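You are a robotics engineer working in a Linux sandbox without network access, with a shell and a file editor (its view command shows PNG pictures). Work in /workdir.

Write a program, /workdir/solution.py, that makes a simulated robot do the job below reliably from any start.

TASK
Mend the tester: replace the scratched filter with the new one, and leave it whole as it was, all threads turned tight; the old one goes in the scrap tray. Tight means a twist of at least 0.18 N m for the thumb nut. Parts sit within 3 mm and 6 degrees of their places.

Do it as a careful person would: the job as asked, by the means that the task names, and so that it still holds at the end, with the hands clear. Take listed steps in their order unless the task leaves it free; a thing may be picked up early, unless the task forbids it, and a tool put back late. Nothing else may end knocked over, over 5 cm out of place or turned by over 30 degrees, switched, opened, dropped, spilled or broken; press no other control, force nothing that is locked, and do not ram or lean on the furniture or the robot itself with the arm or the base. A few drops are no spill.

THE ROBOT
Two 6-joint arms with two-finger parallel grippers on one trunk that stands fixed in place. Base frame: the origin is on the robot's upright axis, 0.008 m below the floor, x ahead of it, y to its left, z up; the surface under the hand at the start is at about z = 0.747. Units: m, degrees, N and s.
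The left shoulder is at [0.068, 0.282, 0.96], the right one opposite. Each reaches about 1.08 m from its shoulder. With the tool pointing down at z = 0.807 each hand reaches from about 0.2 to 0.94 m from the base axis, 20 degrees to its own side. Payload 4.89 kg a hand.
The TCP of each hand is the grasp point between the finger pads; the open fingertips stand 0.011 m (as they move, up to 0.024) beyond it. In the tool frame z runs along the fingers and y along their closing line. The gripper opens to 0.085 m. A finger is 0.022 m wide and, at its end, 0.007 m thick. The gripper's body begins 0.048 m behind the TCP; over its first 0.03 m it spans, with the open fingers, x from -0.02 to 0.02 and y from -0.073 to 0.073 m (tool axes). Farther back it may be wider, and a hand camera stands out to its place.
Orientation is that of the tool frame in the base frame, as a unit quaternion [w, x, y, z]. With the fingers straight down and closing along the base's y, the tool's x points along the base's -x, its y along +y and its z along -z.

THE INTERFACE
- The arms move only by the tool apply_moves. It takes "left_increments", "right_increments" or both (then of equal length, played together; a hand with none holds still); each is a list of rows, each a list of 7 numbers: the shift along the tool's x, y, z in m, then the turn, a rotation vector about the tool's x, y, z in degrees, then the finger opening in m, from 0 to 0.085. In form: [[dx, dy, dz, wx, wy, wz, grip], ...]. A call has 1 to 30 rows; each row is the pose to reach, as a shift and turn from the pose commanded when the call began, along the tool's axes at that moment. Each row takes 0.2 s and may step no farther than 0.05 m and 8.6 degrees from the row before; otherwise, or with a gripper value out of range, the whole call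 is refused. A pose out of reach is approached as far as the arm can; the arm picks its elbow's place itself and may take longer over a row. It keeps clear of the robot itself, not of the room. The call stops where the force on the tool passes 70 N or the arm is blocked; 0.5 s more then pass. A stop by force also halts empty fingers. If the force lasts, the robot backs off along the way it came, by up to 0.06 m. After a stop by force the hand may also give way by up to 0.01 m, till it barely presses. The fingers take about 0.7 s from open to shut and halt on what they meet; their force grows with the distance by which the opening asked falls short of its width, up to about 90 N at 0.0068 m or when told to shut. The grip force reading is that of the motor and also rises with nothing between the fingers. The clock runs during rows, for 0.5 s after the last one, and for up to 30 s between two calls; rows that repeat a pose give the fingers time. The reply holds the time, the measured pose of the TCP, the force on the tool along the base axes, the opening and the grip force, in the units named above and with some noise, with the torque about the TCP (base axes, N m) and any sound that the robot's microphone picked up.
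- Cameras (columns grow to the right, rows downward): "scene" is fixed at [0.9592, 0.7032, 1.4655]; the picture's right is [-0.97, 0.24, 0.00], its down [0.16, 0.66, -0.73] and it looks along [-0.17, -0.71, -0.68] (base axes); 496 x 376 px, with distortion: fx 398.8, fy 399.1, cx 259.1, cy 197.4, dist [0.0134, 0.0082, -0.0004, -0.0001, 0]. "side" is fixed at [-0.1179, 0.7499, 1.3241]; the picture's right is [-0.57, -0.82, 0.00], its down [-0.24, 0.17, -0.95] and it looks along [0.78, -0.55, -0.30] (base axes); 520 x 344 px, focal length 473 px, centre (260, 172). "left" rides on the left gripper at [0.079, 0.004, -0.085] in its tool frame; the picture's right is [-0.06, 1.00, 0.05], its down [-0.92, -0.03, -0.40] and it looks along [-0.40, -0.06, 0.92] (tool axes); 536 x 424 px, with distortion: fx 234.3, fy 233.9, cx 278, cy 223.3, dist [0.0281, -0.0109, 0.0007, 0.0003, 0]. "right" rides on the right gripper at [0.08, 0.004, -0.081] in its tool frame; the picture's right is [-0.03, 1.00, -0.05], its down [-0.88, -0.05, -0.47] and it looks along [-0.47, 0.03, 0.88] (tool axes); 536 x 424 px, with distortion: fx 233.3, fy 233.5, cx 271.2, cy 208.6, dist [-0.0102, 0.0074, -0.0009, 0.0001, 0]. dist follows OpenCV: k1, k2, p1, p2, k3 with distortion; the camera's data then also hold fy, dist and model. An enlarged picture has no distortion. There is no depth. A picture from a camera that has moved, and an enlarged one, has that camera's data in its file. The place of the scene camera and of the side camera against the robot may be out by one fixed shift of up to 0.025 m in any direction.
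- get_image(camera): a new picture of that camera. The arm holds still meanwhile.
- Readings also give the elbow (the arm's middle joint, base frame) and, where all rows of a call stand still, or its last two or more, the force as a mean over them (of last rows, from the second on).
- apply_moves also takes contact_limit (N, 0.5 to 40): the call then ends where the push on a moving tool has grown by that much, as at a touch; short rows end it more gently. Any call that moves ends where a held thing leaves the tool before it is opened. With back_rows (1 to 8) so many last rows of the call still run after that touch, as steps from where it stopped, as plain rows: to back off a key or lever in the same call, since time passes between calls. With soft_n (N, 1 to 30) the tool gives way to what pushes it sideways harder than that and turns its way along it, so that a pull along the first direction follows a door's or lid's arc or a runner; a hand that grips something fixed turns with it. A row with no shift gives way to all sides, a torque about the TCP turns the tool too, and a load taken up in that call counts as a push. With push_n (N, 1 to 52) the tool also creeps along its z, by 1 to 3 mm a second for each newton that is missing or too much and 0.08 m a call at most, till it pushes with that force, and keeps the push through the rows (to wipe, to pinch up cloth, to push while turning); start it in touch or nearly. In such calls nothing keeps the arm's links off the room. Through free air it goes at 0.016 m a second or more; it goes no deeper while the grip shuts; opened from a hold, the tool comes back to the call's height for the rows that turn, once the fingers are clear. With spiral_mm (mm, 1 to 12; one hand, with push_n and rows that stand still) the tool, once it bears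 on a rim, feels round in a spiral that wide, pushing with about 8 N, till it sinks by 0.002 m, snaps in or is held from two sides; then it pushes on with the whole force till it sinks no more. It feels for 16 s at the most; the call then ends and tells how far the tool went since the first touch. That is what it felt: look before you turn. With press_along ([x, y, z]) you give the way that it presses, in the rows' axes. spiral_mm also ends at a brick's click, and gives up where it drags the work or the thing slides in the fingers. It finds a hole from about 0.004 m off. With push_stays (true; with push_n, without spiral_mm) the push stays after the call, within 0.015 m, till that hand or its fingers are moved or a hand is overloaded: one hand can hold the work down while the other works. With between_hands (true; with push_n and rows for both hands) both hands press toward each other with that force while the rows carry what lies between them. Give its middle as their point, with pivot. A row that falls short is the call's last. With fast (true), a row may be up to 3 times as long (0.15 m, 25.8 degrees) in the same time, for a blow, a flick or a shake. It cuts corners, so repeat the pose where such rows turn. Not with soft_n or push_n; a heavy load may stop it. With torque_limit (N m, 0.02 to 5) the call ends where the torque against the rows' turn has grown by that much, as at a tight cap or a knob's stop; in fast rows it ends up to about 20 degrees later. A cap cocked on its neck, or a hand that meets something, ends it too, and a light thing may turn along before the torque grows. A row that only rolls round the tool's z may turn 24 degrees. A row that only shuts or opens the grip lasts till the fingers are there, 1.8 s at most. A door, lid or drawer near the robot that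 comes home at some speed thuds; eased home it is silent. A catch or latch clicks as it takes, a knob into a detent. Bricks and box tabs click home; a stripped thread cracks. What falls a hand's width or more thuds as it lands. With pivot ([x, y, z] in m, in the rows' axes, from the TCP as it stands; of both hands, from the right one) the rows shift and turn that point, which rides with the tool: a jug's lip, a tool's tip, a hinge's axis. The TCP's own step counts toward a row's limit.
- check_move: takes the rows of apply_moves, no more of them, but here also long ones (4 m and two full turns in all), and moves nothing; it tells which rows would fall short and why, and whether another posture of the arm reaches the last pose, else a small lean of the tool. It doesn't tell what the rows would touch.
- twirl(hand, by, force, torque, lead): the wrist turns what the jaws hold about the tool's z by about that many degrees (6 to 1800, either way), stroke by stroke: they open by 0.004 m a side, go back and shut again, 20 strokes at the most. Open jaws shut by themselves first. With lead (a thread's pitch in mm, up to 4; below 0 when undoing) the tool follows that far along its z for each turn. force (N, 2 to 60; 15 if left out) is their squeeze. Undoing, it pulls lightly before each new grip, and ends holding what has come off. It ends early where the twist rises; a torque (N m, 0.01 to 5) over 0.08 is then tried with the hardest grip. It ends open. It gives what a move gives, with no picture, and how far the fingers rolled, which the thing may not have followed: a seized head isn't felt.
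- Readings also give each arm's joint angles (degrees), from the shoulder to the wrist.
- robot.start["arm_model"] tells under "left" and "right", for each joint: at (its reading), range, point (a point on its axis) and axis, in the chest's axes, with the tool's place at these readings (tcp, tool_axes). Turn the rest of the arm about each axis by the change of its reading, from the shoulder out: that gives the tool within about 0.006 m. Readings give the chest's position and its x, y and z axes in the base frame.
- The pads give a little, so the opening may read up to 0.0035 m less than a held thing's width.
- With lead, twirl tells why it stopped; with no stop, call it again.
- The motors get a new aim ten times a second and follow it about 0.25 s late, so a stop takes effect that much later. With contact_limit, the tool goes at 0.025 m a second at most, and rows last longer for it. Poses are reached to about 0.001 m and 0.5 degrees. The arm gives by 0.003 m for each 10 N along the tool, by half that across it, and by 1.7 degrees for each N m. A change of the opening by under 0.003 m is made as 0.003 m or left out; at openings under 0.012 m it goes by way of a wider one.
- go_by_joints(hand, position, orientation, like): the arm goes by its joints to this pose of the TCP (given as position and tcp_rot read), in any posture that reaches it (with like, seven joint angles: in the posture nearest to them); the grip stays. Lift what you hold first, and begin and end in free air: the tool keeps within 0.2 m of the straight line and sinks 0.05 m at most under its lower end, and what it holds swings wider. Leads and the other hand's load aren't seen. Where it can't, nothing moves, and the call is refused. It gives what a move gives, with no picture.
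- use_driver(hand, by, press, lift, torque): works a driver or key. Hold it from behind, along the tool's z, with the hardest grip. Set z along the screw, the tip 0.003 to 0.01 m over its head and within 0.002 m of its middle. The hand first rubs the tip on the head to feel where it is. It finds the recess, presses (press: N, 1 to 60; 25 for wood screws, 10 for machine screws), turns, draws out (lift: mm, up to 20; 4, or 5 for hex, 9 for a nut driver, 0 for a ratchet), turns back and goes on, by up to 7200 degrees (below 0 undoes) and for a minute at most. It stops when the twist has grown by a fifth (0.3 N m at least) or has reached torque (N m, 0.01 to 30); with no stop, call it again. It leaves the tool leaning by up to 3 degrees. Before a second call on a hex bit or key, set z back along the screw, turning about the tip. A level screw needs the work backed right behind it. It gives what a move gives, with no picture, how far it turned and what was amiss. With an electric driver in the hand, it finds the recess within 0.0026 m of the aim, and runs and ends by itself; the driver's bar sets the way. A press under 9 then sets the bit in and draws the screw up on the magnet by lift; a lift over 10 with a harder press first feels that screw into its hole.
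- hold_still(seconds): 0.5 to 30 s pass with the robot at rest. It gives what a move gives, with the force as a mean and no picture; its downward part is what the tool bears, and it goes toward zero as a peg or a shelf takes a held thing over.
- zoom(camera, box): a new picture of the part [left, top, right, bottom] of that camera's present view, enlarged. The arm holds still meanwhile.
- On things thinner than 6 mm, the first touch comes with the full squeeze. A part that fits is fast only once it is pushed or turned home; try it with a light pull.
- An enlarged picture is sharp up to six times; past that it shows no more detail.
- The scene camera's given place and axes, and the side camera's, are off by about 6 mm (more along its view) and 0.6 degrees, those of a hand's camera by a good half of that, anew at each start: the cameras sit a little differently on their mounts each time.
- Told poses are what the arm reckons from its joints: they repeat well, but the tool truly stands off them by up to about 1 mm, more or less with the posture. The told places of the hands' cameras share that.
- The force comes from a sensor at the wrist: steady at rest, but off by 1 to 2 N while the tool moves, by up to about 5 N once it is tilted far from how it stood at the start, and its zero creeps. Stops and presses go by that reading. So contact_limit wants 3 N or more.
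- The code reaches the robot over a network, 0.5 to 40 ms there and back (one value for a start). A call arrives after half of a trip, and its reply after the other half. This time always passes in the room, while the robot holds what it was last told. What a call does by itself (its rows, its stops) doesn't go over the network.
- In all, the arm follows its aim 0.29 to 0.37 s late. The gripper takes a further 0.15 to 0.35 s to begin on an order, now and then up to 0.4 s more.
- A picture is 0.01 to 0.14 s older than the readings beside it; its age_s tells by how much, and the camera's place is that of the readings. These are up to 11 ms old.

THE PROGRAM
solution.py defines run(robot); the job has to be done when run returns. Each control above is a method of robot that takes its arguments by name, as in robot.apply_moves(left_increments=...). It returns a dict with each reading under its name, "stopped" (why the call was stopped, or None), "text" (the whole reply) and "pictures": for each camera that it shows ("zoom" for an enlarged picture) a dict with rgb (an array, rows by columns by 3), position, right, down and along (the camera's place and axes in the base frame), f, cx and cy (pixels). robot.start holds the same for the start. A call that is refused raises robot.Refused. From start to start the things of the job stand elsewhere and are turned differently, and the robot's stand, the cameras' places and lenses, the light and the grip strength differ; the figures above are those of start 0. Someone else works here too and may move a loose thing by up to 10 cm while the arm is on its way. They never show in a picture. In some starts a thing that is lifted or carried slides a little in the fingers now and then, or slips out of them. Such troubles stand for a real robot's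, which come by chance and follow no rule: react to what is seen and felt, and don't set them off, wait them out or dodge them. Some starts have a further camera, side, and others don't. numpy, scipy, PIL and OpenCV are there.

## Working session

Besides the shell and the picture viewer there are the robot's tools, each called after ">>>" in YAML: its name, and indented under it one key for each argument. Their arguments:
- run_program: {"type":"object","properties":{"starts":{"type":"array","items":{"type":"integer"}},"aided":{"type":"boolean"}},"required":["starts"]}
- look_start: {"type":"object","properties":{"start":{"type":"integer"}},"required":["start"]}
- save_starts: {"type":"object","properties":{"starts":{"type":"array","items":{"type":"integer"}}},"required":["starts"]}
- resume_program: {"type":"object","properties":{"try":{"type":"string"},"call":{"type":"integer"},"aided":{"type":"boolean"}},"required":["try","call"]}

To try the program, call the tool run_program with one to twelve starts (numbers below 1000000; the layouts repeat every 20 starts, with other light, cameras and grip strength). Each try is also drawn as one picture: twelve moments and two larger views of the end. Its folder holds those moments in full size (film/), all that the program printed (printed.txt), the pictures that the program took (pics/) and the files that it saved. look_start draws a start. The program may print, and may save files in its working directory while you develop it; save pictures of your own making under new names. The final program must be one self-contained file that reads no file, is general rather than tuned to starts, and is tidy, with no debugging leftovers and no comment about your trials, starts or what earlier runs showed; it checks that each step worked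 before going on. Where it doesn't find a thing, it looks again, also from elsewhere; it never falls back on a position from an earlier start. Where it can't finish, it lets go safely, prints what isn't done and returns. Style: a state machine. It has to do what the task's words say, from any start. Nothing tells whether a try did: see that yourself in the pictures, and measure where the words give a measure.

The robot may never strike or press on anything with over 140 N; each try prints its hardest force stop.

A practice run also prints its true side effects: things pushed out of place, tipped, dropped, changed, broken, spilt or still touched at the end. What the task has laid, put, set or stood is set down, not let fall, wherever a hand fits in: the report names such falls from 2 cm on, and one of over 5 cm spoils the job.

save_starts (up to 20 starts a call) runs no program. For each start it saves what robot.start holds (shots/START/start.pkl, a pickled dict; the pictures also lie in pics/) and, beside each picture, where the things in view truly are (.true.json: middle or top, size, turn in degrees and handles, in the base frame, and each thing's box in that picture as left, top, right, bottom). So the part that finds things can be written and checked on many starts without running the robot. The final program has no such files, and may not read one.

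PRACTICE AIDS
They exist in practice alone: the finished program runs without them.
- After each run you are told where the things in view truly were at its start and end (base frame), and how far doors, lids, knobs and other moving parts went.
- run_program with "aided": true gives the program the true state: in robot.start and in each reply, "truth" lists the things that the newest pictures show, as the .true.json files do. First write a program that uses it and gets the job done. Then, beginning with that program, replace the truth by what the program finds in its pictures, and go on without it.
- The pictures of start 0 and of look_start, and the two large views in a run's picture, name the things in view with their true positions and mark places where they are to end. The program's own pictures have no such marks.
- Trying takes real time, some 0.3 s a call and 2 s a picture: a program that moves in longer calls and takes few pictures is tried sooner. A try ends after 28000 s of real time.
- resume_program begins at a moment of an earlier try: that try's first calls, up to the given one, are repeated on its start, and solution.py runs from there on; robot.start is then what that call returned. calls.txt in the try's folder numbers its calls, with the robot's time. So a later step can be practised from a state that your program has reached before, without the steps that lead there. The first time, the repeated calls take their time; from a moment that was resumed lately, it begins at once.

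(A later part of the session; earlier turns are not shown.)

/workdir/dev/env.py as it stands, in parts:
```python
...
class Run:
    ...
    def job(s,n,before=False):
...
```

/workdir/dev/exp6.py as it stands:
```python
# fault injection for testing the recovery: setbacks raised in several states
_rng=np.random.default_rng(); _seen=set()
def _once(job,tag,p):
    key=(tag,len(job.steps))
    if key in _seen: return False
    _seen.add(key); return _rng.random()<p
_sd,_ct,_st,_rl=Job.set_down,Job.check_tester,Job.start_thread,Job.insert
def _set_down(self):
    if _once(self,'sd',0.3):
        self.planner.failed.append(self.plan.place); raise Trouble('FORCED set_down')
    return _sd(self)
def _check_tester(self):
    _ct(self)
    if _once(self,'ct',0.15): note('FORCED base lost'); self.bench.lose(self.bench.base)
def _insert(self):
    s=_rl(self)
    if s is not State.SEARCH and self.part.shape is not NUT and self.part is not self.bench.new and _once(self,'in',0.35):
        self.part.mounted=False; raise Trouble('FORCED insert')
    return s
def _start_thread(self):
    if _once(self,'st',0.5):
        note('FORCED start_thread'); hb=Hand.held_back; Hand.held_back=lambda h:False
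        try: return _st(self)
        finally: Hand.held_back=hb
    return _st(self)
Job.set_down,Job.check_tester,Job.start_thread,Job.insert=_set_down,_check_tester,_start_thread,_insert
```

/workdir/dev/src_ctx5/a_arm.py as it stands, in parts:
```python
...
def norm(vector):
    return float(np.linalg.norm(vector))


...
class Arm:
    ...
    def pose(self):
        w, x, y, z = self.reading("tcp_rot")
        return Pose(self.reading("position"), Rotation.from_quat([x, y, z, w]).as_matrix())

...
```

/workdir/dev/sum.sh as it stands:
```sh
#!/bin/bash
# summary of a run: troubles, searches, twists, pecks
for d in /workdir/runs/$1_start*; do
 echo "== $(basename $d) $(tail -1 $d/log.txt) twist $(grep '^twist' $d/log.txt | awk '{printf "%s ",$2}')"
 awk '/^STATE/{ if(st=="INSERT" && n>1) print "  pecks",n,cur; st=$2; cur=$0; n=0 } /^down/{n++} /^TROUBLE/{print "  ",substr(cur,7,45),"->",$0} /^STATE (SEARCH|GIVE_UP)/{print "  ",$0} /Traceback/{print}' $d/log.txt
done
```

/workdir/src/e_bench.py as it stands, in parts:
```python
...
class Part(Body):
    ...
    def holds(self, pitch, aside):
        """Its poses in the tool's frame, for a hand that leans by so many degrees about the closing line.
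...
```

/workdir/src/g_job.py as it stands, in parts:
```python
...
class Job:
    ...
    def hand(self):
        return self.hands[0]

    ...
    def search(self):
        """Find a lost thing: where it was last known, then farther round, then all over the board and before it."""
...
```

View /workdir/dev/a.png

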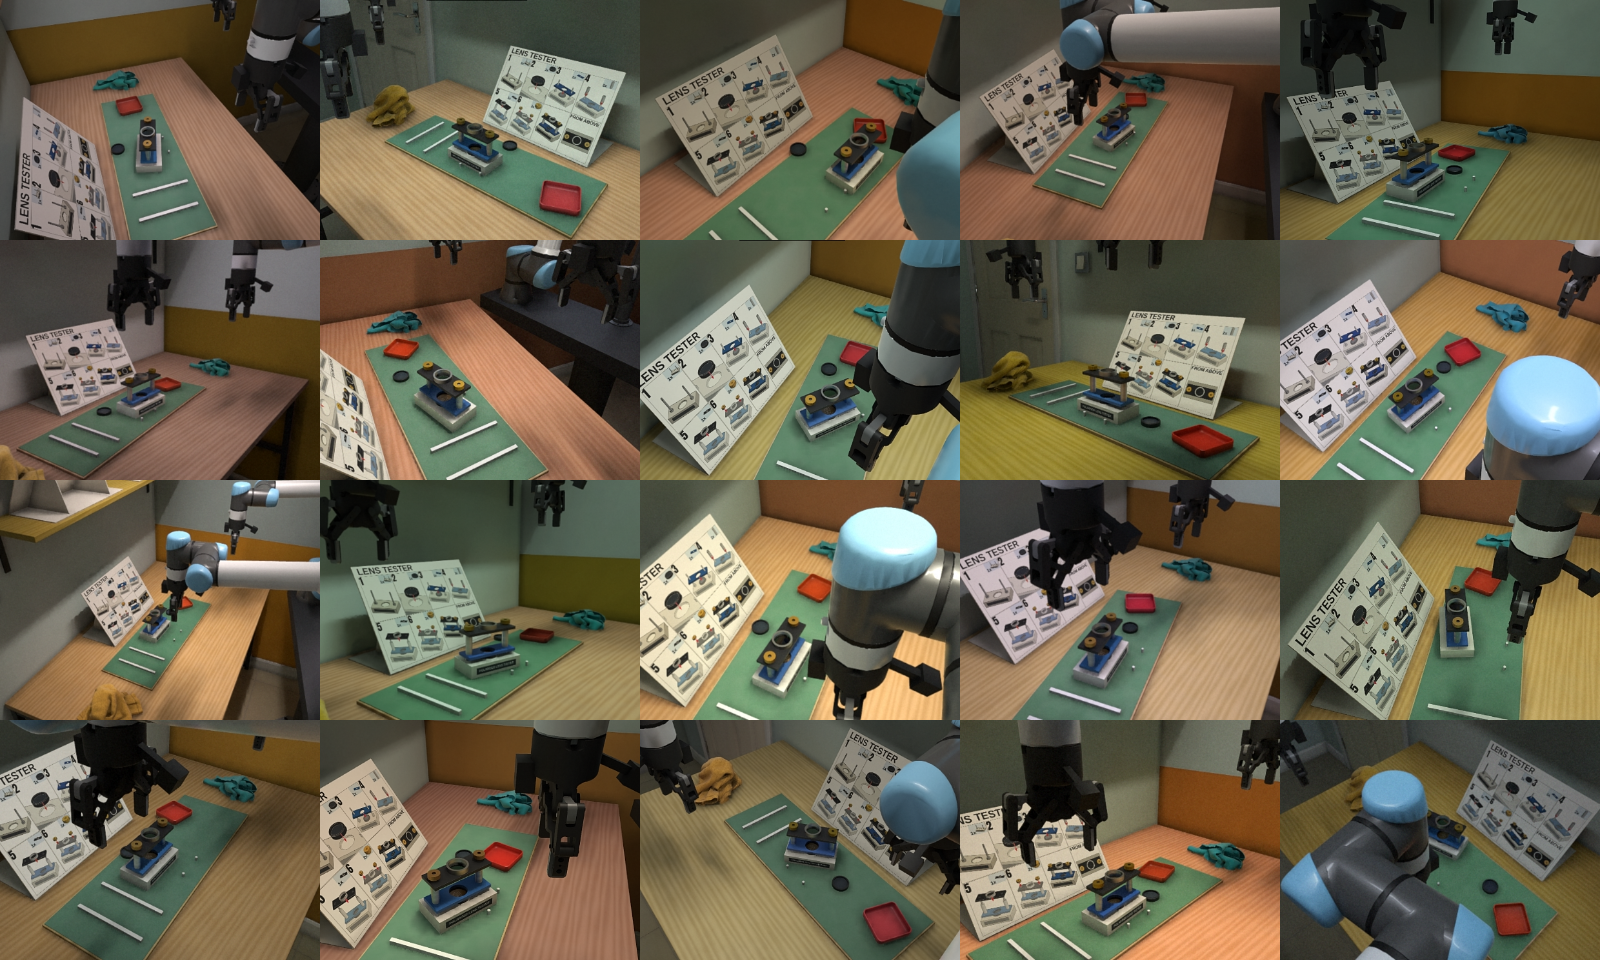

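```bash
cd /workdir && python dev/build.py exp=dev/exp6.py
```

```text
1970 lines
```

>>> run_program:
  starts: [21,22,23,26]
  aided: true

```text
start 21: the program ran to its end; ended at 1767 s after 936 calls; force stops 0; side effects: none; picture: runs/021_start21/film.png
truly, at the start (base frame, m): tester base middle [0.84, 0.081, 0.806], turned -57.0 degrees; new filter middle [0.968, 0.123, 0.752], turned -131.0 degrees; stage plate middle [0.84, 0.081, 0.792], turned -57.0 degrees; eyepiece bridge middle [0.84, 0.081, 0.856], turned -57.0 degrees; spacer tube middle [0.809, 0.128, 0.822], turned -57.0 degrees; spacer tube middle [0.87, 0.035, 0.822], turned -57.0 degrees; thumb nut middle [0.809, 0.128, 0.863], turned 116.0 degrees; thumb nut middle [0.87, 0.035, 0.862], turned 75.0 degrees; scratched filter middle [0.84, 0.081, 0.782], turned -57.0 degrees; scrap top [1.004, -0.15, 0.751], turned -32.0 degrees; yellow t-shirt middle [0.613, 0.489, 0.768], its own corners (two of the hem, then the upper outer ends) [[0.568, 0.554, 0.738], [0.612, 0.497, 0.738], [0.554, 0.396, 0.738], [0.65, 0.576, 0.738]], the middle of its top edge [0.637, 0.405, 0.742], 21% lying open; work board middle [0.872, 0.077, 0.748], turned -54.0 degrees
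truly, at the end (base frame, m): tester base middle [0.839, 0.079, 0.806], turned -57.0 degrees; new filter middle [0.839, 0.079, 0.782], turned -1.0 degrees; stage plate middle [0.839, 0.079, 0.792], turned -58.0 degrees; eyepiece bridge middle [0.839, 0.079, 0.856], turned -58.0 degrees; spacer tube middle [0.809, 0.126, 0.822], turned -56.0 degrees; spacer tube middle [0.869, 0.032, 0.822], turned -29.0 degrees; thumb nut middle [0.809, 0.126, 0.862], turned 45.0 degrees; thumb nut middle [0.869, 0.032, 0.862], turned -112.0 degrees; scratched filter middle [1.004, -0.15, 0.756], turned 162.0 degrees; scrap top [1.003, -0.15, 0.751], turned -32.0 degrees; yellow t-shirt middle [0.613, 0.489, 0.768], its own corners (two of the hem, then the upper outer ends) [[0.568, 0.554, 0.738], [0.612, 0.497, 0.738], [0.554, 0.396, 0.738], [0.65, 0.576, 0.738]], the middle of its top edge [0.637, 0.405, 0.742], 21% lying open
set_down: FORCED set_down
set_down: FORCED set_down
set_down: FORCED set_down
insert: FORCED insert
insert: FORCED insert
insert: FORCED insert
insert: FORCED insert
recover: stopped on the way: stopped in row 7 (left hand): the held thing left the tool; the commanded pose is now the measured one
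insert: the thumb nut does not go into its place

start 22: the program ran to its end; ended at 1988 s after 977 calls; force stops 0; side effects: none; picture: runs/021_start22/film.png
truly, at the start (base frame, m): tester base middle [0.64, -0.255, 0.815], turned -103.0 degrees; new filter middle [0.818, -0.251, 0.758], turned 127.0 degrees; stage plate middle [0.64, -0.255, 0.8], turned -103.0 degrees; eyepiece bridge middle [0.64, -0.255, 0.868], turned -103.0 degrees; spacer tube middle [0.653, -0.198, 0.831], turned -103.0 degrees; spacer tube middle [0.626, -0.312, 0.831], turned -103.0 degrees; thumb nut middle [0.654, -0.198, 0.875], turned 106.0 degrees; thumb nut middle [0.627, -0.312, 0.876], turned -21.0 degrees; scratched filter middle [0.64, -0.255, 0.789], turned -103.0 degrees; scrap top [0.651, -0.421, 0.756], turned 113.0 degrees; scrap tray middle [0.651, -0.421, 0.763], turned 113.0 degrees; work board middle [0.721, -0.153, 0.754], turned -106.0 degrees; teal cloth middle [0.588, -0.69, 0.765], its own corners [[0.592, -0.647, 0.746], [0.51, -0.638, 0.76], [0.575, -0.636, 0.795], [0.718, -0.725, 0.742]], 18% lying open
truly, at the end (base frame, m): tester base middle [0.64, -0.255, 0.815], turned -103.0 degrees; new filter middle [0.64, -0.255, 0.789], turned -171.0 degrees; stage plate middle [0.64, -0.255, 0.8], turned 77.0 degrees; eyepiece bridge middle [0.64, -0.255, 0.867], turned 76.0 degrees; spacer tube middle [0.653, -0.198, 0.831], turned -87.0 degrees; spacer tube middle [0.627, -0.312, 0.831], turned -92.0 degrees; thumb nut middle [0.653, -0.198, 0.873], turned 2.0 degrees; thumb nut middle [0.627, -0.312, 0.873], turned -12.0 degrees; scratched filter middle [0.651, -0.42, 0.762], turned -85.0 degrees; scrap top [0.652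, -0.421, 0.756], turned 113.0 degrees; scrap tray middle [0.652, -0.421, 0.763], turned 113.0 degrees
set_down: FORCED set_down
set_down: FORCED set_down
grasp: the thumb nut is not between the fingers
set_down: FORCED set_down
set_down: FORCED set_down
set_down: FORCED set_down
insert: FORCED insert
insert: FORCED insert
insert: FORCED insert
withdraw: the arm fell short

start 23: the program ran to its end; ended at 1220 s after 681 calls; force stops 0; side effects: none; picture: runs/021_start23/film.png
truly, at the start (base frame, m): tester base middle [0.694, -0.093, 0.808], turned -108.0 degrees; new filter middle [0.708, -0.242, 0.753], turned -136.0 degrees; stage plate middle [0.694, -0.093, 0.794], turned -108.0 degrees; eyepiece bridge middle [0.694, -0.093, 0.858], turned -108.0 degrees; spacer tube middle [0.711, -0.04, 0.823], turned -108.0 degrees; spacer tube middle [0.676, -0.146, 0.823], turned -108.0 degrees; thumb nut middle [0.711, -0.04, 0.864], turned 18.0 degrees; thumb nut middle [0.676, -0.146, 0.864], turned 85.0 degrees; scratched filter middle [0.694, -0.093, 0.783], turned -108.0 degrees; scrap top [0.694, -0.381, 0.752], turned -72.0 degrees; teal cloth middle [0.681, -0.56, 0.761], its own corners [[0.678, -0.517, 0.742], [0.595, -0.523, 0.756], [0.658, -0.509, 0.791], [0.815, -0.57, 0.738]], 18% lying open; scrap tray middle [0.694, -0.381, 0.759], turned -72.0 degrees
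truly, at the end (base frame, m): tester base middle [0.693, -0.093, 0.808], turned -108.0 degrees; new filter middle [0.692, -0.093, 0.783], turned -149.0 degrees; stage plate middle [0.692, -0.093, 0.794], turned -108.0 degrees; eyepiece bridge middle [0.693, -0.092, 0.858], turned -108.0 degrees; spacer tube middle [0.71, -0.039, 0.823], turned -108.0 degrees; spacer tube middle [0.676, -0.146, 0.823], turned -109.0 degrees; thumb nut middle [0.71, -0.04, 0.864], turned -112.0 degrees; thumb nut middle [0.676, -0.146, 0.864], turned 98.0 degrees; scratched filter middle [0.694, -0.382, 0.757], turned -176.0 degrees; scrap top [0.693, -0.381, 0.752], turned -72.0 degrees; scrap tray middle [0.693, -0.381, 0.759], turned -72.0 degrees
set_down: FORCED set_down

start 26: the program ran to its end; ended at 1481 s after 762 calls; force stops 0; side effects: none; picture: runs/021_start26/film.png
truly, at the start (base frame, m): tester base middle [0.705, -0.054, 0.822], turned -82.0 degrees; new filter middle [0.735, -0.257, 0.765], turned -41.0 degrees; stage plate middle [0.705, -0.054, 0.807], turned -82.0 degrees; eyepiece bridge middle [0.705, -0.054, 0.874], turned -82.0 degrees; spacer tube middle [0.697, 0.004, 0.838], turned -82.0 degrees; spacer tube middle [0.713, -0.112, 0.838], turned -82.0 degrees; thumb nut middle [0.697, 0.004, 0.88], turned -82.0 degrees; thumb nut middle [0.713, -0.112, 0.88], turned -82.0 degrees; scratched filter middle [0.705, -0.054, 0.796], turned -82.0 degrees; scrap top [0.662, -0.393, 0.763], turned 123.0 degrees; scrap tray middle [0.662, -0.393, 0.77], turned 123.0 degrees
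truly, at the end (base frame, m): tester base middle [0.705, -0.052, 0.822], turned -83.0 degrees; new filter middle [0.705, -0.052, 0.796], turned 21.0 degrees; stage plate middle [0.705, -0.052, 0.807], turned 97.0 degrees; eyepiece bridge middle [0.705, -0.052, 0.874], turned -83.0 degrees; spacer tube middle [0.699, 0.006, 0.838], turned -91.0 degrees; spacer tube middle [0.712, -0.11, 0.838], turned -83.0 degrees; thumb nut middle [0.698, 0.006, 0.881], turned -66.0 degrees; thumb nut middle [0.712, -0.11, 0.88], turned 158.0 degrees; scratched filter middle [0.662, -0.392, 0.769], turned -162.0 degrees; scrap top [0.662, -0.393, 0.763], turned 123.0 degrees; teal cloth middle [0.577, -0.578, 0.772], its own corners [[0.582, -0.535, 0.754], [0.5, -0.525, 0.767], [0.565, -0.524, 0.802], [0.707, -0.615, 0.75]], 18% lying open; scrap tray middle [0.662, -0.393, 0.77], turned 123.0 degrees
set_down: FORCED set_down
grasp: the fingers met something on the way to the thumb nut
set_down: FORCED set_down
set_down: FORCED set_down
```

```bash
cd /workdir && bash dev/sum.sh 021 | grep -v "FORCED\|STATE SEARCH" | cut -c1-190; echo; grep -n -B32 "not between the fingers" runs/021_start22/log.txt | cut -c1-220; echo ......; tail -12 runs/021_start22/log.txt | cut -c1-220
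```

```text
== 021_start21 real time 3001 cpu 125 twist 0.25 0.3 
  pecks 2 STATE INSERT stage plate @445 err [ 0.  -0.3 -0.6] tilt 0
   RECOVER eyepiece bridge @655 err [-64.  -42.1 -> TROUBLE stopped on the way: stopped in row 7 (left hand): the held thing left the tool; the commanded pose is now the measured one
  pecks 2 STATE INSERT eyepiece bridge @693 err [-0.5 -0.  -1.4] tilt 0
   INSERT thumb nut @721 err [ 1.1 -0.8 -1.5] ti -> TROUBLE the thumb nut does not go into its place
  pecks 6 STATE INSERT thumb nut @721 err [ 1.1 -0.8 -1.5] tilt 0
== 021_start22 real time 2786 cpu 158 twist 0.29 0.33 
   GRASP thumb nut @206 err [-8.5 40.4 -0.1] til -> TROUBLE the thumb nut is not between the fingers
  pecks 2 STATE INSERT stage plate @572 err [ 0.   0.2 -0.4] tilt 0
   WITHDRAW None @976 -> TROUBLE the arm fell short
== 021_start23 real time 2168 cpu 58 twist 0.29 0.27 
  pecks 4 STATE INSERT stage plate @396 err [-0.1 -0.7  0.3] tilt 0
  pecks 3 STATE INSERT eyepiece bridge @477 err [-0.7 -0.4 -0.6] tilt 1
  pecks 2 STATE INSERT thumb nut @508 err [-0.1 -0.9 -0.9] tilt 0
== 021_start26 real time 2368 cpu 95 twist 0.3 0.25 
   GRASP thumb nut @171 err [-8.3 29.6  0.6] til -> TROUBLE the fingers met something on the way to the thumb nut

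293-   #188 t=411.9 r n=4 [-10.0 0.2 -26.5|0 0 -1|34.5] 556.7 -356.8 936.7 F -0.8 0.27 0.44 Tz -0.01 w 34.3 0.0 j -99
294-   #189 zoom right [115, 63, 416, 301]
295-   #190 t=416.1 r n=17 [-112.1 59.8 -39.9|0 -0 100|34.5] 496.2 -245.4 976.8 F -0.26 -0.13 0.44 Tz -0.01 w 34.3 0.1 j 15
296-   #191 zoom right [65, 154, 288, 331]
297-   #192 t=418.8 r n=10 [-0.1 -220.0 -0.2|0 -0 -0|34.5] 460.0 -462.4 976.7 F -0.37 -0.38 0.35 Tz 0.01 w 34.3 0.2 j -16
298-   #193 zoom right [242, 158, 466, 335]
299-   #194 t=423.0 r n=17 [-78.2 100.1 40.1|0 -0 100|34.5] 553.8 -376.3 937.0 F -0.12 -0.51 -0.02 Tz 0.02 w 34.3 0.0 j 99
300-   #195 zoom right [117, 64, 416, 301]
301-   #196 t=439.1 r n=30 [19.0 -3.6 0.1|0 0 160|34.5] 556.6 -357.5 936.8 F 0.03 -0.12 0.2 Tz 0.0 w 34.3 0.1 j -99
302-   #197 zoom right [207, 138, 327, 233]
303-   #198 t=443.2 r n=17 [-112.2 59.7 -40.0|-0 0 100|34.5] 495.7 -245.4 976.2 F 0.13 -0.85 -0.03 Tz 0.01 w 34.3 0.0 j 15
304-   #199 zoom right [138, 194, 245, 279]
305-   #200 t=446.0 r n=10 [-0.3 -220.1 -0.0|-0 0 -0|34.5] 459.7 -462.6 976.4 F -0.73 -0.43 0.61 Tz 0.0 w 34.3 0.1 j -16
306-   #201 zoom right [289, 198, 396, 283]
307-   #202 t=450.1 r n=17 [-78.1 100.2 39.8|-0 0 100|34.5] 553.3 -377.2 936.2 F -0.78 -0.15 0.27 Tz 0.0 w 34.3 0.1 j 99
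308-   #203 zoom right [208, 139, 326, 232]
309-guess [ 0.557 -0.368  0.759] 0.84 [ 0.557 -0.368  0.759] 0 0.89 0.99 1.0 [([0.751, -0.326, 0.759], 175.0, 0), ([0.556, -0.367, 0.759], 149.0, 0)]
310-STATE CHOOSE thumb nut @203 err [ 0.5 -0.6 -0.1] tilt 0
311-STATE APPROACH thumb nut @203
312-plan right BENCH [-6.5     0.     27.9192] (16.30231912580396, array([0., 0., 0.])) (24.129585197358267, array([0., 0., 0.])) [ 0.5567 -0.3666  0.7516]
313-   #204 t=456.2 r n=17 [7.2 -5.9 91.9|-0 0 -116|34.5] 550.5 -368.4 844.6 F -0.6 0.5 0.7 Tz 0.02 w 34.3 0.0 j -16
314-   #205 t=457.7 r n=4 [0.1 0.0 20.0|0 -0 0|34.5] 550.1 -368.4 824.5 F 0.06 -0.56 0.26 Tz 0.01 w 34.3 0.0 j -16
315-   #206 get_image right
316-track scrap tray [ 2.8 -1.7  0. ] 0.66 0.89 0.24
317-track thumb nut [0. 0. 0.] 0.0 0.0 0.0
318-track new filter [0. 0. 0.] 0.0 0.0 0.0
319-STATE GRASP thumb nut @206 err [-8.5 40.4 -0.1] tilt 0
320-   #207 t=458.7 r n=1 [0.0 0.0 0.0|0 0 0|34.4] 550.1 -368.4 824.5 F 0.03 -0.65 0.37 Tz 0.01 w 34.3 0.0 j -16
321-   #208 t=460.0 r n=3 [-0.0 0.0 29.0|0 -0 0|34.4] 550.0 -368.3 796.0 F 0.0 -0.3 0.9 Tz 0.03 w 34.3 0.1 j -16
322-   #209 t=461.6 r n=5 [-0.0 -0.0 16.2|0 0 0|34.4] cont=4.800000000000001 549.9 -368.1 779.7 F -0.3 0.6 0.6 Tz 0.03 w 34.3 0.2 j -16
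323-   #210 t=462.9 r n=3 [0.0 0.0 0.0|0 0 0|34.4] 549.9 -368.1 779.7 F -0.52 0.59 0.77 Tz 0.02 w 34.3 0.1 j -16
324-   #211 t=464.2 r n=1 [0.0 0.0 0.0|0 0 0|22.4] 549.9 -368.1 779.7 F -0.4 0.42 0.58 Tz 0.02 w 22.4 0.1 j -16
325:TROUBLE the thumb nut is not between the fingers
......
STATE VERIFY thumb nut @973
   #974 t=1983.9 r n=5 [-0.0 0.0 -25.0|0 0 0|34.4] 653.7 -197.7 931.0 F -0.67 -0.23 0.04 Tz 0.04 w 34.1 0.1 j -39
   #975 zoom right [20, 0, 391, 292]
tester [ 640.0647 -254.8612  751.5673] -103.4
tester [ 639.9451 -254.7931  751.5673] -103.13 0.68
   #976 zoom right [209, 207, 316, 292]
check thumb nut [-0.08 -0.52 -0.45] 0.92 0.99 1.0
STATE CHOOSE thumb nut @976 err [ 0.3  0.1 -1.2] tilt 0
STATE WITHDRAW None @976
   #977 t=1987.7 r n=14 [314.7 44.3 -149.5|0 0 45|34.4] 406.1 -397.3 1080.8 F -0.84 -0.5 -0.25 Tz 0.05 w 34.1 0.1 j -21
TROUBLE the arm fell short
real time 2786 cpu 158
```

```bash
cd /workdir && grep -n -B26 "fingers met something" runs/021_start26/log.txt | cut -c1-220; echo ......;  grep -n -B62 "does not go into its place" runs/021_start21/log.txt | cut -c1-200
```

```text
240-   #157 zoom right [66, 173, 278, 340]
241-   #158 t=342.0 r n=10 [0.3 -219.9 0.2|-0 -0 0|34.5] 584.8 -148.2 984.3 F 0.25 -0.02 0.52 Tz -0.01 w 34.5 0.1 j -11
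242-   #159 zoom right [230, 165, 442, 333]
243-   #160 t=346.2 r n=17 [-78.4 100.1 39.8|-0 0 100|34.5] 613.8 -24.2 944.9 F 0.41 0.21 0.53 Tz -0.01 w 34.5 0.1 j 99
244-   #161 zoom right [115, 90, 387, 305]
245-   #162 t=362.6 r n=30 [19.7 -3.7 0.0|-0 0 160|34.5] 605.1 -5.9 945.3 F 0.26 -0.24 0.38 Tz -0.01 w 34.5 0.1 j -99
246-   #163 zoom right [197, 156, 304, 241]
247-   #164 t=366.8 r n=17 [-112.1 59.9 -39.9|-0 -0 100|34.5] 491.6 51.2 984.3 F 0.45 -0.25 -0.23 Tz -0.01 w 34.5 0.1 j 10
248-   #165 zoom right [129, 209, 236, 294]
249-   #166 t=369.6 r n=10 [0.2 -219.9 -0.0|-0 -0 0|34.5] 584.1 -148.2 984.1 F 0.22 -0.19 0.49 Tz -0.01 w 34.5 0.1 j -10
250-   #167 zoom right [270, 201, 377, 286]
251-   #168 t=373.7 r n=17 [-78.4 100.2 39.9|0 -0 100|34.5] 612.6 -24.0 945.0 F -0.43 -0.02 0.62 Tz -0.01 w 34.5 0.0 j 99
252-   #169 zoom right [195, 154, 306, 242]
253-guess [ 0.611 -0.014  0.767] 0.85 [ 0.611 -0.014  0.768] 0 0.92 0.99 1.0 [([0.653, -0.207, 0.767], -92.0, 0), ([0.611, -0.014, 0.767], -69.0, 0)]
254-STATE CHOOSE thumb nut @169 err [-0.3 -0.4  0.6] tilt 0
255-STATE APPROACH thumb nut @169
256-plan right BENCH [-6.5     0.     27.9106] (-9.056730446456072, array([0., 0., 0.])) (-4.293410827170646, array([0., 0., 0.])) [ 0.6099 -0.015   0.7602]
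257-   #170 t=379.8 r n=16 [9.8 -6.4 111.6|-0 0 -91|34.5] 604.8 -16.1 833.0 F 0.3 -0.23 0.58 Tz 0.0 w 34.5 0.1 j 9
258-   #171 get_image right
259-track scrap tray [0. 0. 0.] 0.0 0.0 0.0
260-track thumb nut [0.1 0.4 0. ] 0.7 0.86 0.5
261-track new filter [0. 0. 0.] 0.0 0.0 0.0
262-STATE GRASP thumb nut @171 err [-8.3 29.6  0.6] tilt 0
263-   #172 t=380.8 r n=1 [0.0 0.0 0.0|0 0 0|34.3] 604.8 -16.1 833.1 F 0.13 -0.39 0.52 Tz 0.0 w 34.5 0.1 j 9
264-   #173 t=382.1 r n=3 [0.1 -0.0 28.9|0 0 -0|34.3] 604.0 -15.4 804.2 F 0.4 -0.1 0.9 Tz 0.0 w 34.5 0.1 j 9
265-   #174 t=383.6 r n=5 [-0.0 -0.2 16.1|0 0 -0|34.3] cont=4.800000000000001 604.9 -15.6 798.3 F -0.3 0.0 1.0 Tz -0.01 w 34.5 0.1 j 9 stopped:row 4 (: the force on the tool changed by as much as 
266:TROUBLE the fingers met something on the way to the thumb nut
......
1227-STATE VERIFY eyepiece bridge @702
1228-   #703 t=1338.5 l n=5 [0.1 0.1 -25.0|0 0 0|59.7] 837.4 78.5 914.6 F -0.37 1.59 0.41 Tz -0.05 w 60.5 0.1 j -42
1229-   #704 zoom left [138, 110, 396, 314]
1230-tester [837.2967  78.3668 746.1617] -56.87
1231-tester [837.4374  78.2674 746.1617] -56.67 0.8
1232-   #705 zoom left [147, 120, 393, 314]
1233-check eyepiece bridge [0.01 0.06 0.  ] 0.84 0.96 0.91
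1234-STATE CHOOSE eyepiece bridge @705 err [-0.5 -0.5 -0.9] tilt 0
1235-STATE APPROACH thumb nut @705
1236-plan left SEAT [ 0.      0.     27.7946] (37.77277094776028, array([0., 0., 0.])) (-24.60434706903638, array([0., 0., 0.])) [0.8679 0.032  0.8533]
1237-   #706 t=1340.1 l n=1 [0.0 0.0 0.0|0 0 0|32.9] 837.4 78.6 914.6 F -0.32 1.48 0.35 Tz -0.06 w 32.4 0.3 j -42
1238-   #707 t=1343.1 l n=12 [48.2 -71.5 15.9|0 -0 -78|32.9] 750.7 80.3 899.5 F -0.1 1.5 0.2 Tz -0.03 w 32.4 0.1 j 38
1239-   #708 t=1344.9 l n=6 [-0.1 -0.1 80.2|-0 0 -0|32.9] 751.0 79.2 818.9 F -0.22 1.51 0.38 Tz -0.02 w 32.4 0.1 j 38
1240-   #709 get_image left
1241-track scrap tray [-5.2 -0.8  0. ] 0.78 0.95 0.45
1242-track thumb nut [0. 0. 0.] 0.0 0.0 0.0
1243-   #710 zoom left [224, 187, 331, 272]
1244-check thumb nut [-0.85 -0.67  0.  ] 0.93 1.0 1.0
1245-STATE GRASP thumb nut @710 err [-0.7 -0.8 -0.9] tilt 0
1246-   #711 t=1345.9 l n=1 [0.0 0.0 0.0|0 0 0|32.9] 750.9 79.3 818.9 F -0.31 1.51 0.57 Tz -0.02 w 32.4 0.1 j 38
1247-   #712 t=1347.1 l n=3 [1.0 -0.2 29.1|0 0 -0|32.9] 749.6 79.4 789.9 F -0.7 1.2 0.8 Tz -0.03 w 32.4 0.0 j 38
1248-   #713 t=1348.7 l n=5 [-0.2 -0.1 15.7|-0 -0 0|32.9] cont=4.800000000000001 749.8 78.6 774.4 F -0.5 1.2 0.7 Tz -0.03 w 32.4 0.0 j 38
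1249-   #714 t=1349.8 l n=3 [0.0 0.0 0.0|0 0 0|32.9] 749.8 78.6 774.6 F -0.57 1.25 0.64 Tz -0.03 w 32.4 0.0 j 38
1250-   #715 t=1351.0 l n=1 [0.0 0.0 0.0|0 0 0|20.9] 749.9 78.8 774.2 F -0.39 1.47 0.7 Tz -0.02 w 24.6 29.6 j 38
1251-STATE LIFT thumb nut @715
1252-   #716 t=1353.3 l n=8 [0.1 -0.0 -30.0|-0 0 0|20.9] cont=6.0 750.2 78.9 804.5 F -0.6 1.5 0.5 Tz -0.04 w 24.6 29.5 j 38
1253-STATE CARRY thumb nut @716
1254-   #717 t=1355.2 l n=6 [0.3 -0.2 -120.3|0 0 0|20.9] 749.7 78.9 924.4 F -0.4 1.1 0.1 Tz -0.05 w 24.6 29.0 j 38
1255-   #718 t=1359.4 l n=18 [-92.3 -86.9 -0.3|0 -0 -126|20.9] 868.2 31.7 924.2 F -0.1 1.4 0.9 Tz -0.04 w 24.6 29.5 j 165
1256-   #719 t=1360.8 l n=4 [-0.1 -0.0 20.2|0 -0 -0|20.9] 868.1 32.2 904.4 F -0.22 1.71 0.26 Tz -0.03 w 24.6 29.6 j 165
1257-   #720 get_image left
1258-track scrap tray [-1.1  2.1  0. ] 0.73 0.67 0.19
1259-track thumb nut [-1.  -1.2  0. ] 0.91 0.96 1.0
1260-   #721 zoom left [228, 220, 335, 305]
1261-hold thumb nut [-1.3  0.  -0.5] 0.2 0.92
1262-STATE INSERT thumb nut @721 err [ 1.1 -0.8 -1.5] tilt 0
1263-   #722 zoom left [126, 152, 395, 364]
1264-tester [837.4374  78.2674 746.1617] -56.67
1265-tester [837.1643  78.5899 746.1617] -56.56 0.76
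1266-   #723 t=1362.3 l n=3 [-0.4 -0.1 8.1|0 -0 -0|20.9] 867.9 32.1 896.2 F -0.7 1.3 0.5 Tz -0.02 w 24.6 29.1 j 165
1267-   #724 t=1364.5 l n=21 [-0.1 -0.0 19.0|0 -0 -0|20.9] cont=3.0 868.3 31.8 891.1 F 0.9 1.2 1.4 Tz -0.03 w 24.6 29.6 j 165 stopped:row 9 ( the force on the tool changed by as much as w
1268-down [ 0.599  -0.5461 10.0054] -1.0778614896289618
1269-   #725 t=1371.1 l n=30 [0.0 -0.0 -0.0|0 0 0|20.9] push=3.0 pres=[-0.0005477146406722099, -0.001922998117980532, 0.9999980010414573] 867.5 32.3 891.5 F 0.1 1.5 3.1 Tz -0.03 w 24.6 29.6 j 165
1270-   #726 t=1372.1 l n=2 [-0.9 -0.0 -0.0|0 -0 0|20.9] 866.6 32.2 891.7 F 0.1 1.6 3.0 Tz -0.03 w 24.6 29.8 j 165
1271-   #727 t=1373.4 l n=16 [0.0 0.0 14.3|-0 -0 0|20.9] cont=3.0 866.5 32.3 891.8 F 0.0 1.6 0.9 Tz -0.04 w 24.6 30.0 j 165 stopped:row 4 ( the force on the tool changed by as much as w
1272-down [-1.201  -0.0461 10.7054] -0.37786148962892785
1273-   #728 t=1380.0 l n=30 [0.0 -0.0 -0.0|0 0 0|20.9] push=3.0 pres=[0.003587076532625911, 0.00520575730779415, 0.9999800162867265] 866.0 32.9 891.9 F -0.1 1.8 3.3 Tz -0.04 w 24.6 29.6 j 165
1274-   #729 t=1381.0 l n=2 [-0.7 -0.2 0.0|-0 0 -0|20.9] 865.8 33.0 891.8 F -0.5 1.4 0.7 Tz -0.04 w 24.6 29.7 j 165
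1275-   #730 t=1382.2 l n=16 [0.1 -0.0 14.7|0 -0 0|20.9] cont=3.0 865.9 33.0 891.8 F -0.3 1.5 0.8 Tz -0.04 w 24.6 29.7 j 165 stopped:row 3 ( the force on the tool changed by as much as w
1276-down [-1.801   0.6539 10.7054] -0.37786148962892785
1277-   #731 t=1388.8 l n=30 [0.0 -0.0 -0.0|0 0 0|20.9] push=3.0 pres=[-0.0005477146406722099, -0.001922998117980532, 0.9999980010414573] 866.2 33.2 891.8 F 0.4 1.2 3.2 Tz -0.04 w 24.6 29.3 j 165
1278-   #732 t=1389.8 l n=2 [0.1 -0.3 -0.0|0 -0 0|20.9] 866.2 33.2 891.8 F 0.5 1.0 3.1 Tz -0.04 w 24.6 29.9 j 165
1279-   #733 t=1391.2 l n=16 [0.0 0.0 14.6|-0 -0 -0|20.9] cont=3.0 866.1 33.3 891.8 F 0.0 1.2 1.4 Tz -0.05 w 24.6 29.6 j 165 stopped:row 5 ( the force on the tool changed by as much as w
1280-down [-1.601   0.9539 10.7054] -0.37786148962892785
1281-   #734 t=1397.8 l n=30 [0.0 -0.0 -0.0|0 0 0|20.9] push=3.0 pres=[-0.0005477146406722099, -0.001922998117980532, 0.9999980010414573] 866.3 33.6 891.6 F -0.4 1.6 1.2 Tz -0.03 w 24.6 29.9 j 165
1282-   #735 t=1398.8 l n=2 [0.0 -0.4 -0.0|0 -0 0|20.9] 867.2 33.7 891.6 F -0.2 1.5 0.0 Tz -0.04 w 24.6 29.4 j 165
1283-   #736 t=1400.0 l n=16 [-0.2 0.1 14.4|0 -0 -0|20.9] cont=3.0 867.2 33.7 891.6 F -0.5 1.8 0.8 Tz -0.04 w 24.6 29.8 j 165 stopped:row 4 ( the force on the tool changed by as much as w
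1284-down [-0.501   1.3539 10.5054] -0.5778614896290168
1285-   #737 t=1406.7 l n=30 [0.0 -0.0 -0.0|0 0 0|20.9] push=3.0 pres=[-0.0005555522249067253, -0.0019204521155948308, 0.9999980016107018] 867.1 33.6 891.6 F 0.4 1.5 2.7 Tz -0.02 w 24.6 29.6 j 165
1286-   #738 t=1407.6 l n=2 [-0.0 0.1 0.0|0 -0 -0|20.9] 867.0 33.6 891.6 F -0.1 1.2 3.3 Tz -0.02 w 24.6 29.8 j 165
1287-   #739 t=1409.0 l n=16 [0.0 0.0 14.4|-0 -0 0|20.9] cont=3.0 867.0 33.6 891.7 F -0.5 1.2 1.2 Tz -0.03 w 24.6 29.8 j 165 stopped:row 4 ( the force on the tool changed by as much as w
1288-down [-0.701   1.2539 10.6054] -0.47786148962891684
1289:TROUBLE the thumb nut does not go into its place
```

```bash
cd /workdir && cat > dev/t_hold.py <<'EOF'
exec(open('/workdir/dev/env.py').read())
import re
rows=[]
for d in sorted(glob.glob('/workdir/runs/0*_start*')):
    name=os.path.basename(d)
    if int(name[:3]) not in (16,18,19,20,21) and int(name[:3])<22: continue
    try: r=Run(name)
    except Exception as e: continue
    log=open(d+'/log.txt').read().split('\n')
    for i,l in enumerate(log):
        m=re.match(r'STATE INSERT (.*) @(\d+)',l)
        if not m or not log[i-1].startswith('hold'): continue
        n=int(m[2]); hold=np.array(re.search(r'\[(.*)\]',log[i-1])[1].split(),float)
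        k=i+1
        while k<len(log)-1 and not log[k].startswith('STATE'): k+=1
        downs=[np.array(re.search(r'\[(.*)\]',x)[1].split(),float) for x in log[i:k] if x.startswith('down')]
        if not downs: continue
        S=r.S; r.S=[s for s in S if s[0]==n and s[1]=='INSERT']; j=r.job(n); r.S=S; j2=r.job(n+1)
        p=j.part; R=j.hand.pose.R
        T=r.calls[n][2].get('truth') or []
        ts=[t for t in T if t['name']==p.name]
        if not ts: continue
        t=min(ts,key=lambda t:norm(p.middle-t['centre'])); perr=(t['centre']-p.middle)*1e3
        nz=[q for q in range(n+1,n+5) if r.calls[q][0] in('zoom','get_image')][0]
        tb=[t for t in r.calls[nz][2]['truth'] if t['name']=='tester base']
        if not tb: continue
        berr=(np.array(tb[0]['centre'])-j2.bench.base.middle)*1e3
        mis=(perr-berr)@R
        rows.append((name,n,p.name,hold,mis,len(downs),downs[-1]@R))
pickle.dump(rows,open('/workdir/dev/holds.pkl','wb'))
for nm in ('thumb nut','spacer tube','new filter','stage plate','eyepiece bridge'):
    Q=[q for q in rows if q[2]==nm and norm(q[4])<6]; H=np.array([q[3] for q in Q]); M=np.array([q[4] for q in Q])
    print(nm,len(Q),'pecks',np.bincount([q[5] for q in Q])[1:],'hold mean',H.mean(0).round(2),'sd',H.std(0).round(2),'mis mean',M.mean(0).round(2),'sd',M.std(0).round(2),'slope',np.polyfit(H[:,0],M[:,0],1).round(2),'corr',np.corrcoef(H[:,0],M[:,0])[0,1].round(2))
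    for q in Q:
        if q[5]>2: print('    ',q[0],q[1],q[3],q[4].round(1),q[5],q[6].round(1))
EOF
python dev/t_hold.py
```

```text
Traceback (most recent call last):
  File "/workdir/dev/t_hold.py", line 24, in <module>
    nz=[q for q in range(n+1,n+5) if r.calls[q][0] in('zoom','get_image')][0]
       ~~~~~~~~~~~~~~~~~~~~~~~~~~~~~~~~~~~~~~~~~~~~~~~~~~~~~~~~~~~~~~~~~~~^^^
IndexError: list index out of range
```

```bash
cd /workdir && sed -i "s/        nz=\[q for q in range(n+1,n+5) if r.calls\[q\]\[0\] in('zoom','get_image')\]\[0\]/        nz=([q for q in range(n+1,n+5) if r.calls[q][0] in('zoom','get_image')] or [n])[0]/" dev/t_hold.py && python dev/t_hold.py
```

```text
thumb nut 32 pecks [29  1  0  0  0  1  0  1] hold mean [-0.26 -0.05  0.4 ] sd [0.51 0.16 0.44] mis mean [-0.18 -0.09  0.17] sd [0.9  0.58 0.51] slope [1.43 0.19] corr 0.81
     016_start8 564 [-0.5 -0.1  1. ] [-1.3 -0.4  0.4] 8 [ 0.6  0.5 -7.9]
     021_start21 721 [-1.3  0.  -0.5] [-1.9  0.7 -0.7] 6 [ -1.3  -0.7 -10.6]
spacer tube 37 pecks [36  1] hold mean [ 0.   -0.03  0.11] sd [0.17 0.1  0.49] mis mean [-0.2  -0.09  0.17] sd [0.54 0.51 0.48] slope [ 2.05 -0.2 ] corr 0.64
new filter 20 pecks [18  2] hold mean [-0.31  0.03  0.52] sd [0.41 0.22 0.74] mis mean [0.17 0.2  0.17] sd [0.65 0.4  0.57] slope [1.04 0.5 ] corr 0.66
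stage plate 23 pecks [16  4  2  1] hold mean [-0.14  0.01  0.62] sd [0.42 0.18 0.33] mis mean [ 0.1  -0.38  0.45] sd [0.5  0.65 0.48] slope [0.83 0.22] corr 0.7
     018_start19 485 [-0.  -0.1  1. ] [-0.  -0.2  0.4] 3 [ 0.1  0.1 -0.9]
     019_start20 488 [-1.2  0.2  1.3] [-1.1 -0.8  1.3] 3 [-0.1  0.1 -1.4]
     021_start23 396 [ 0.  -0.1  0.9] [-0.4 -2.3  1.3] 4 [ 0.2  0.2 -0.9]
eyepiece bridge 20 pecks [15  2  1  0  0  0  0  0  0  0  0  0  0  0  0  0  2] hold mean [-0.14 -0.07  0.5 ] sd [0.3  0.14 0.46] mis mean [-0.09 -0.22  0.22] sd [0.48 0.42 0.56] slope [ 0.28 -0.05] corr 0.18
     016_start1 427 [-0.3 -0.2  0.4] [ 0.  -0.7  0.2] 17 [-2.4  0.4 -7.9]
     016_start2 375 [0.4 0.1 1.3] [-0.2 -0.1  1.1] 17 [ -1.9   0.6 -12.4]
     021_start23 477 [-0.3 -0.1  0.3] [-0.4 -1.   0.4] 3 [-0.1  0.5 -0.1]
```

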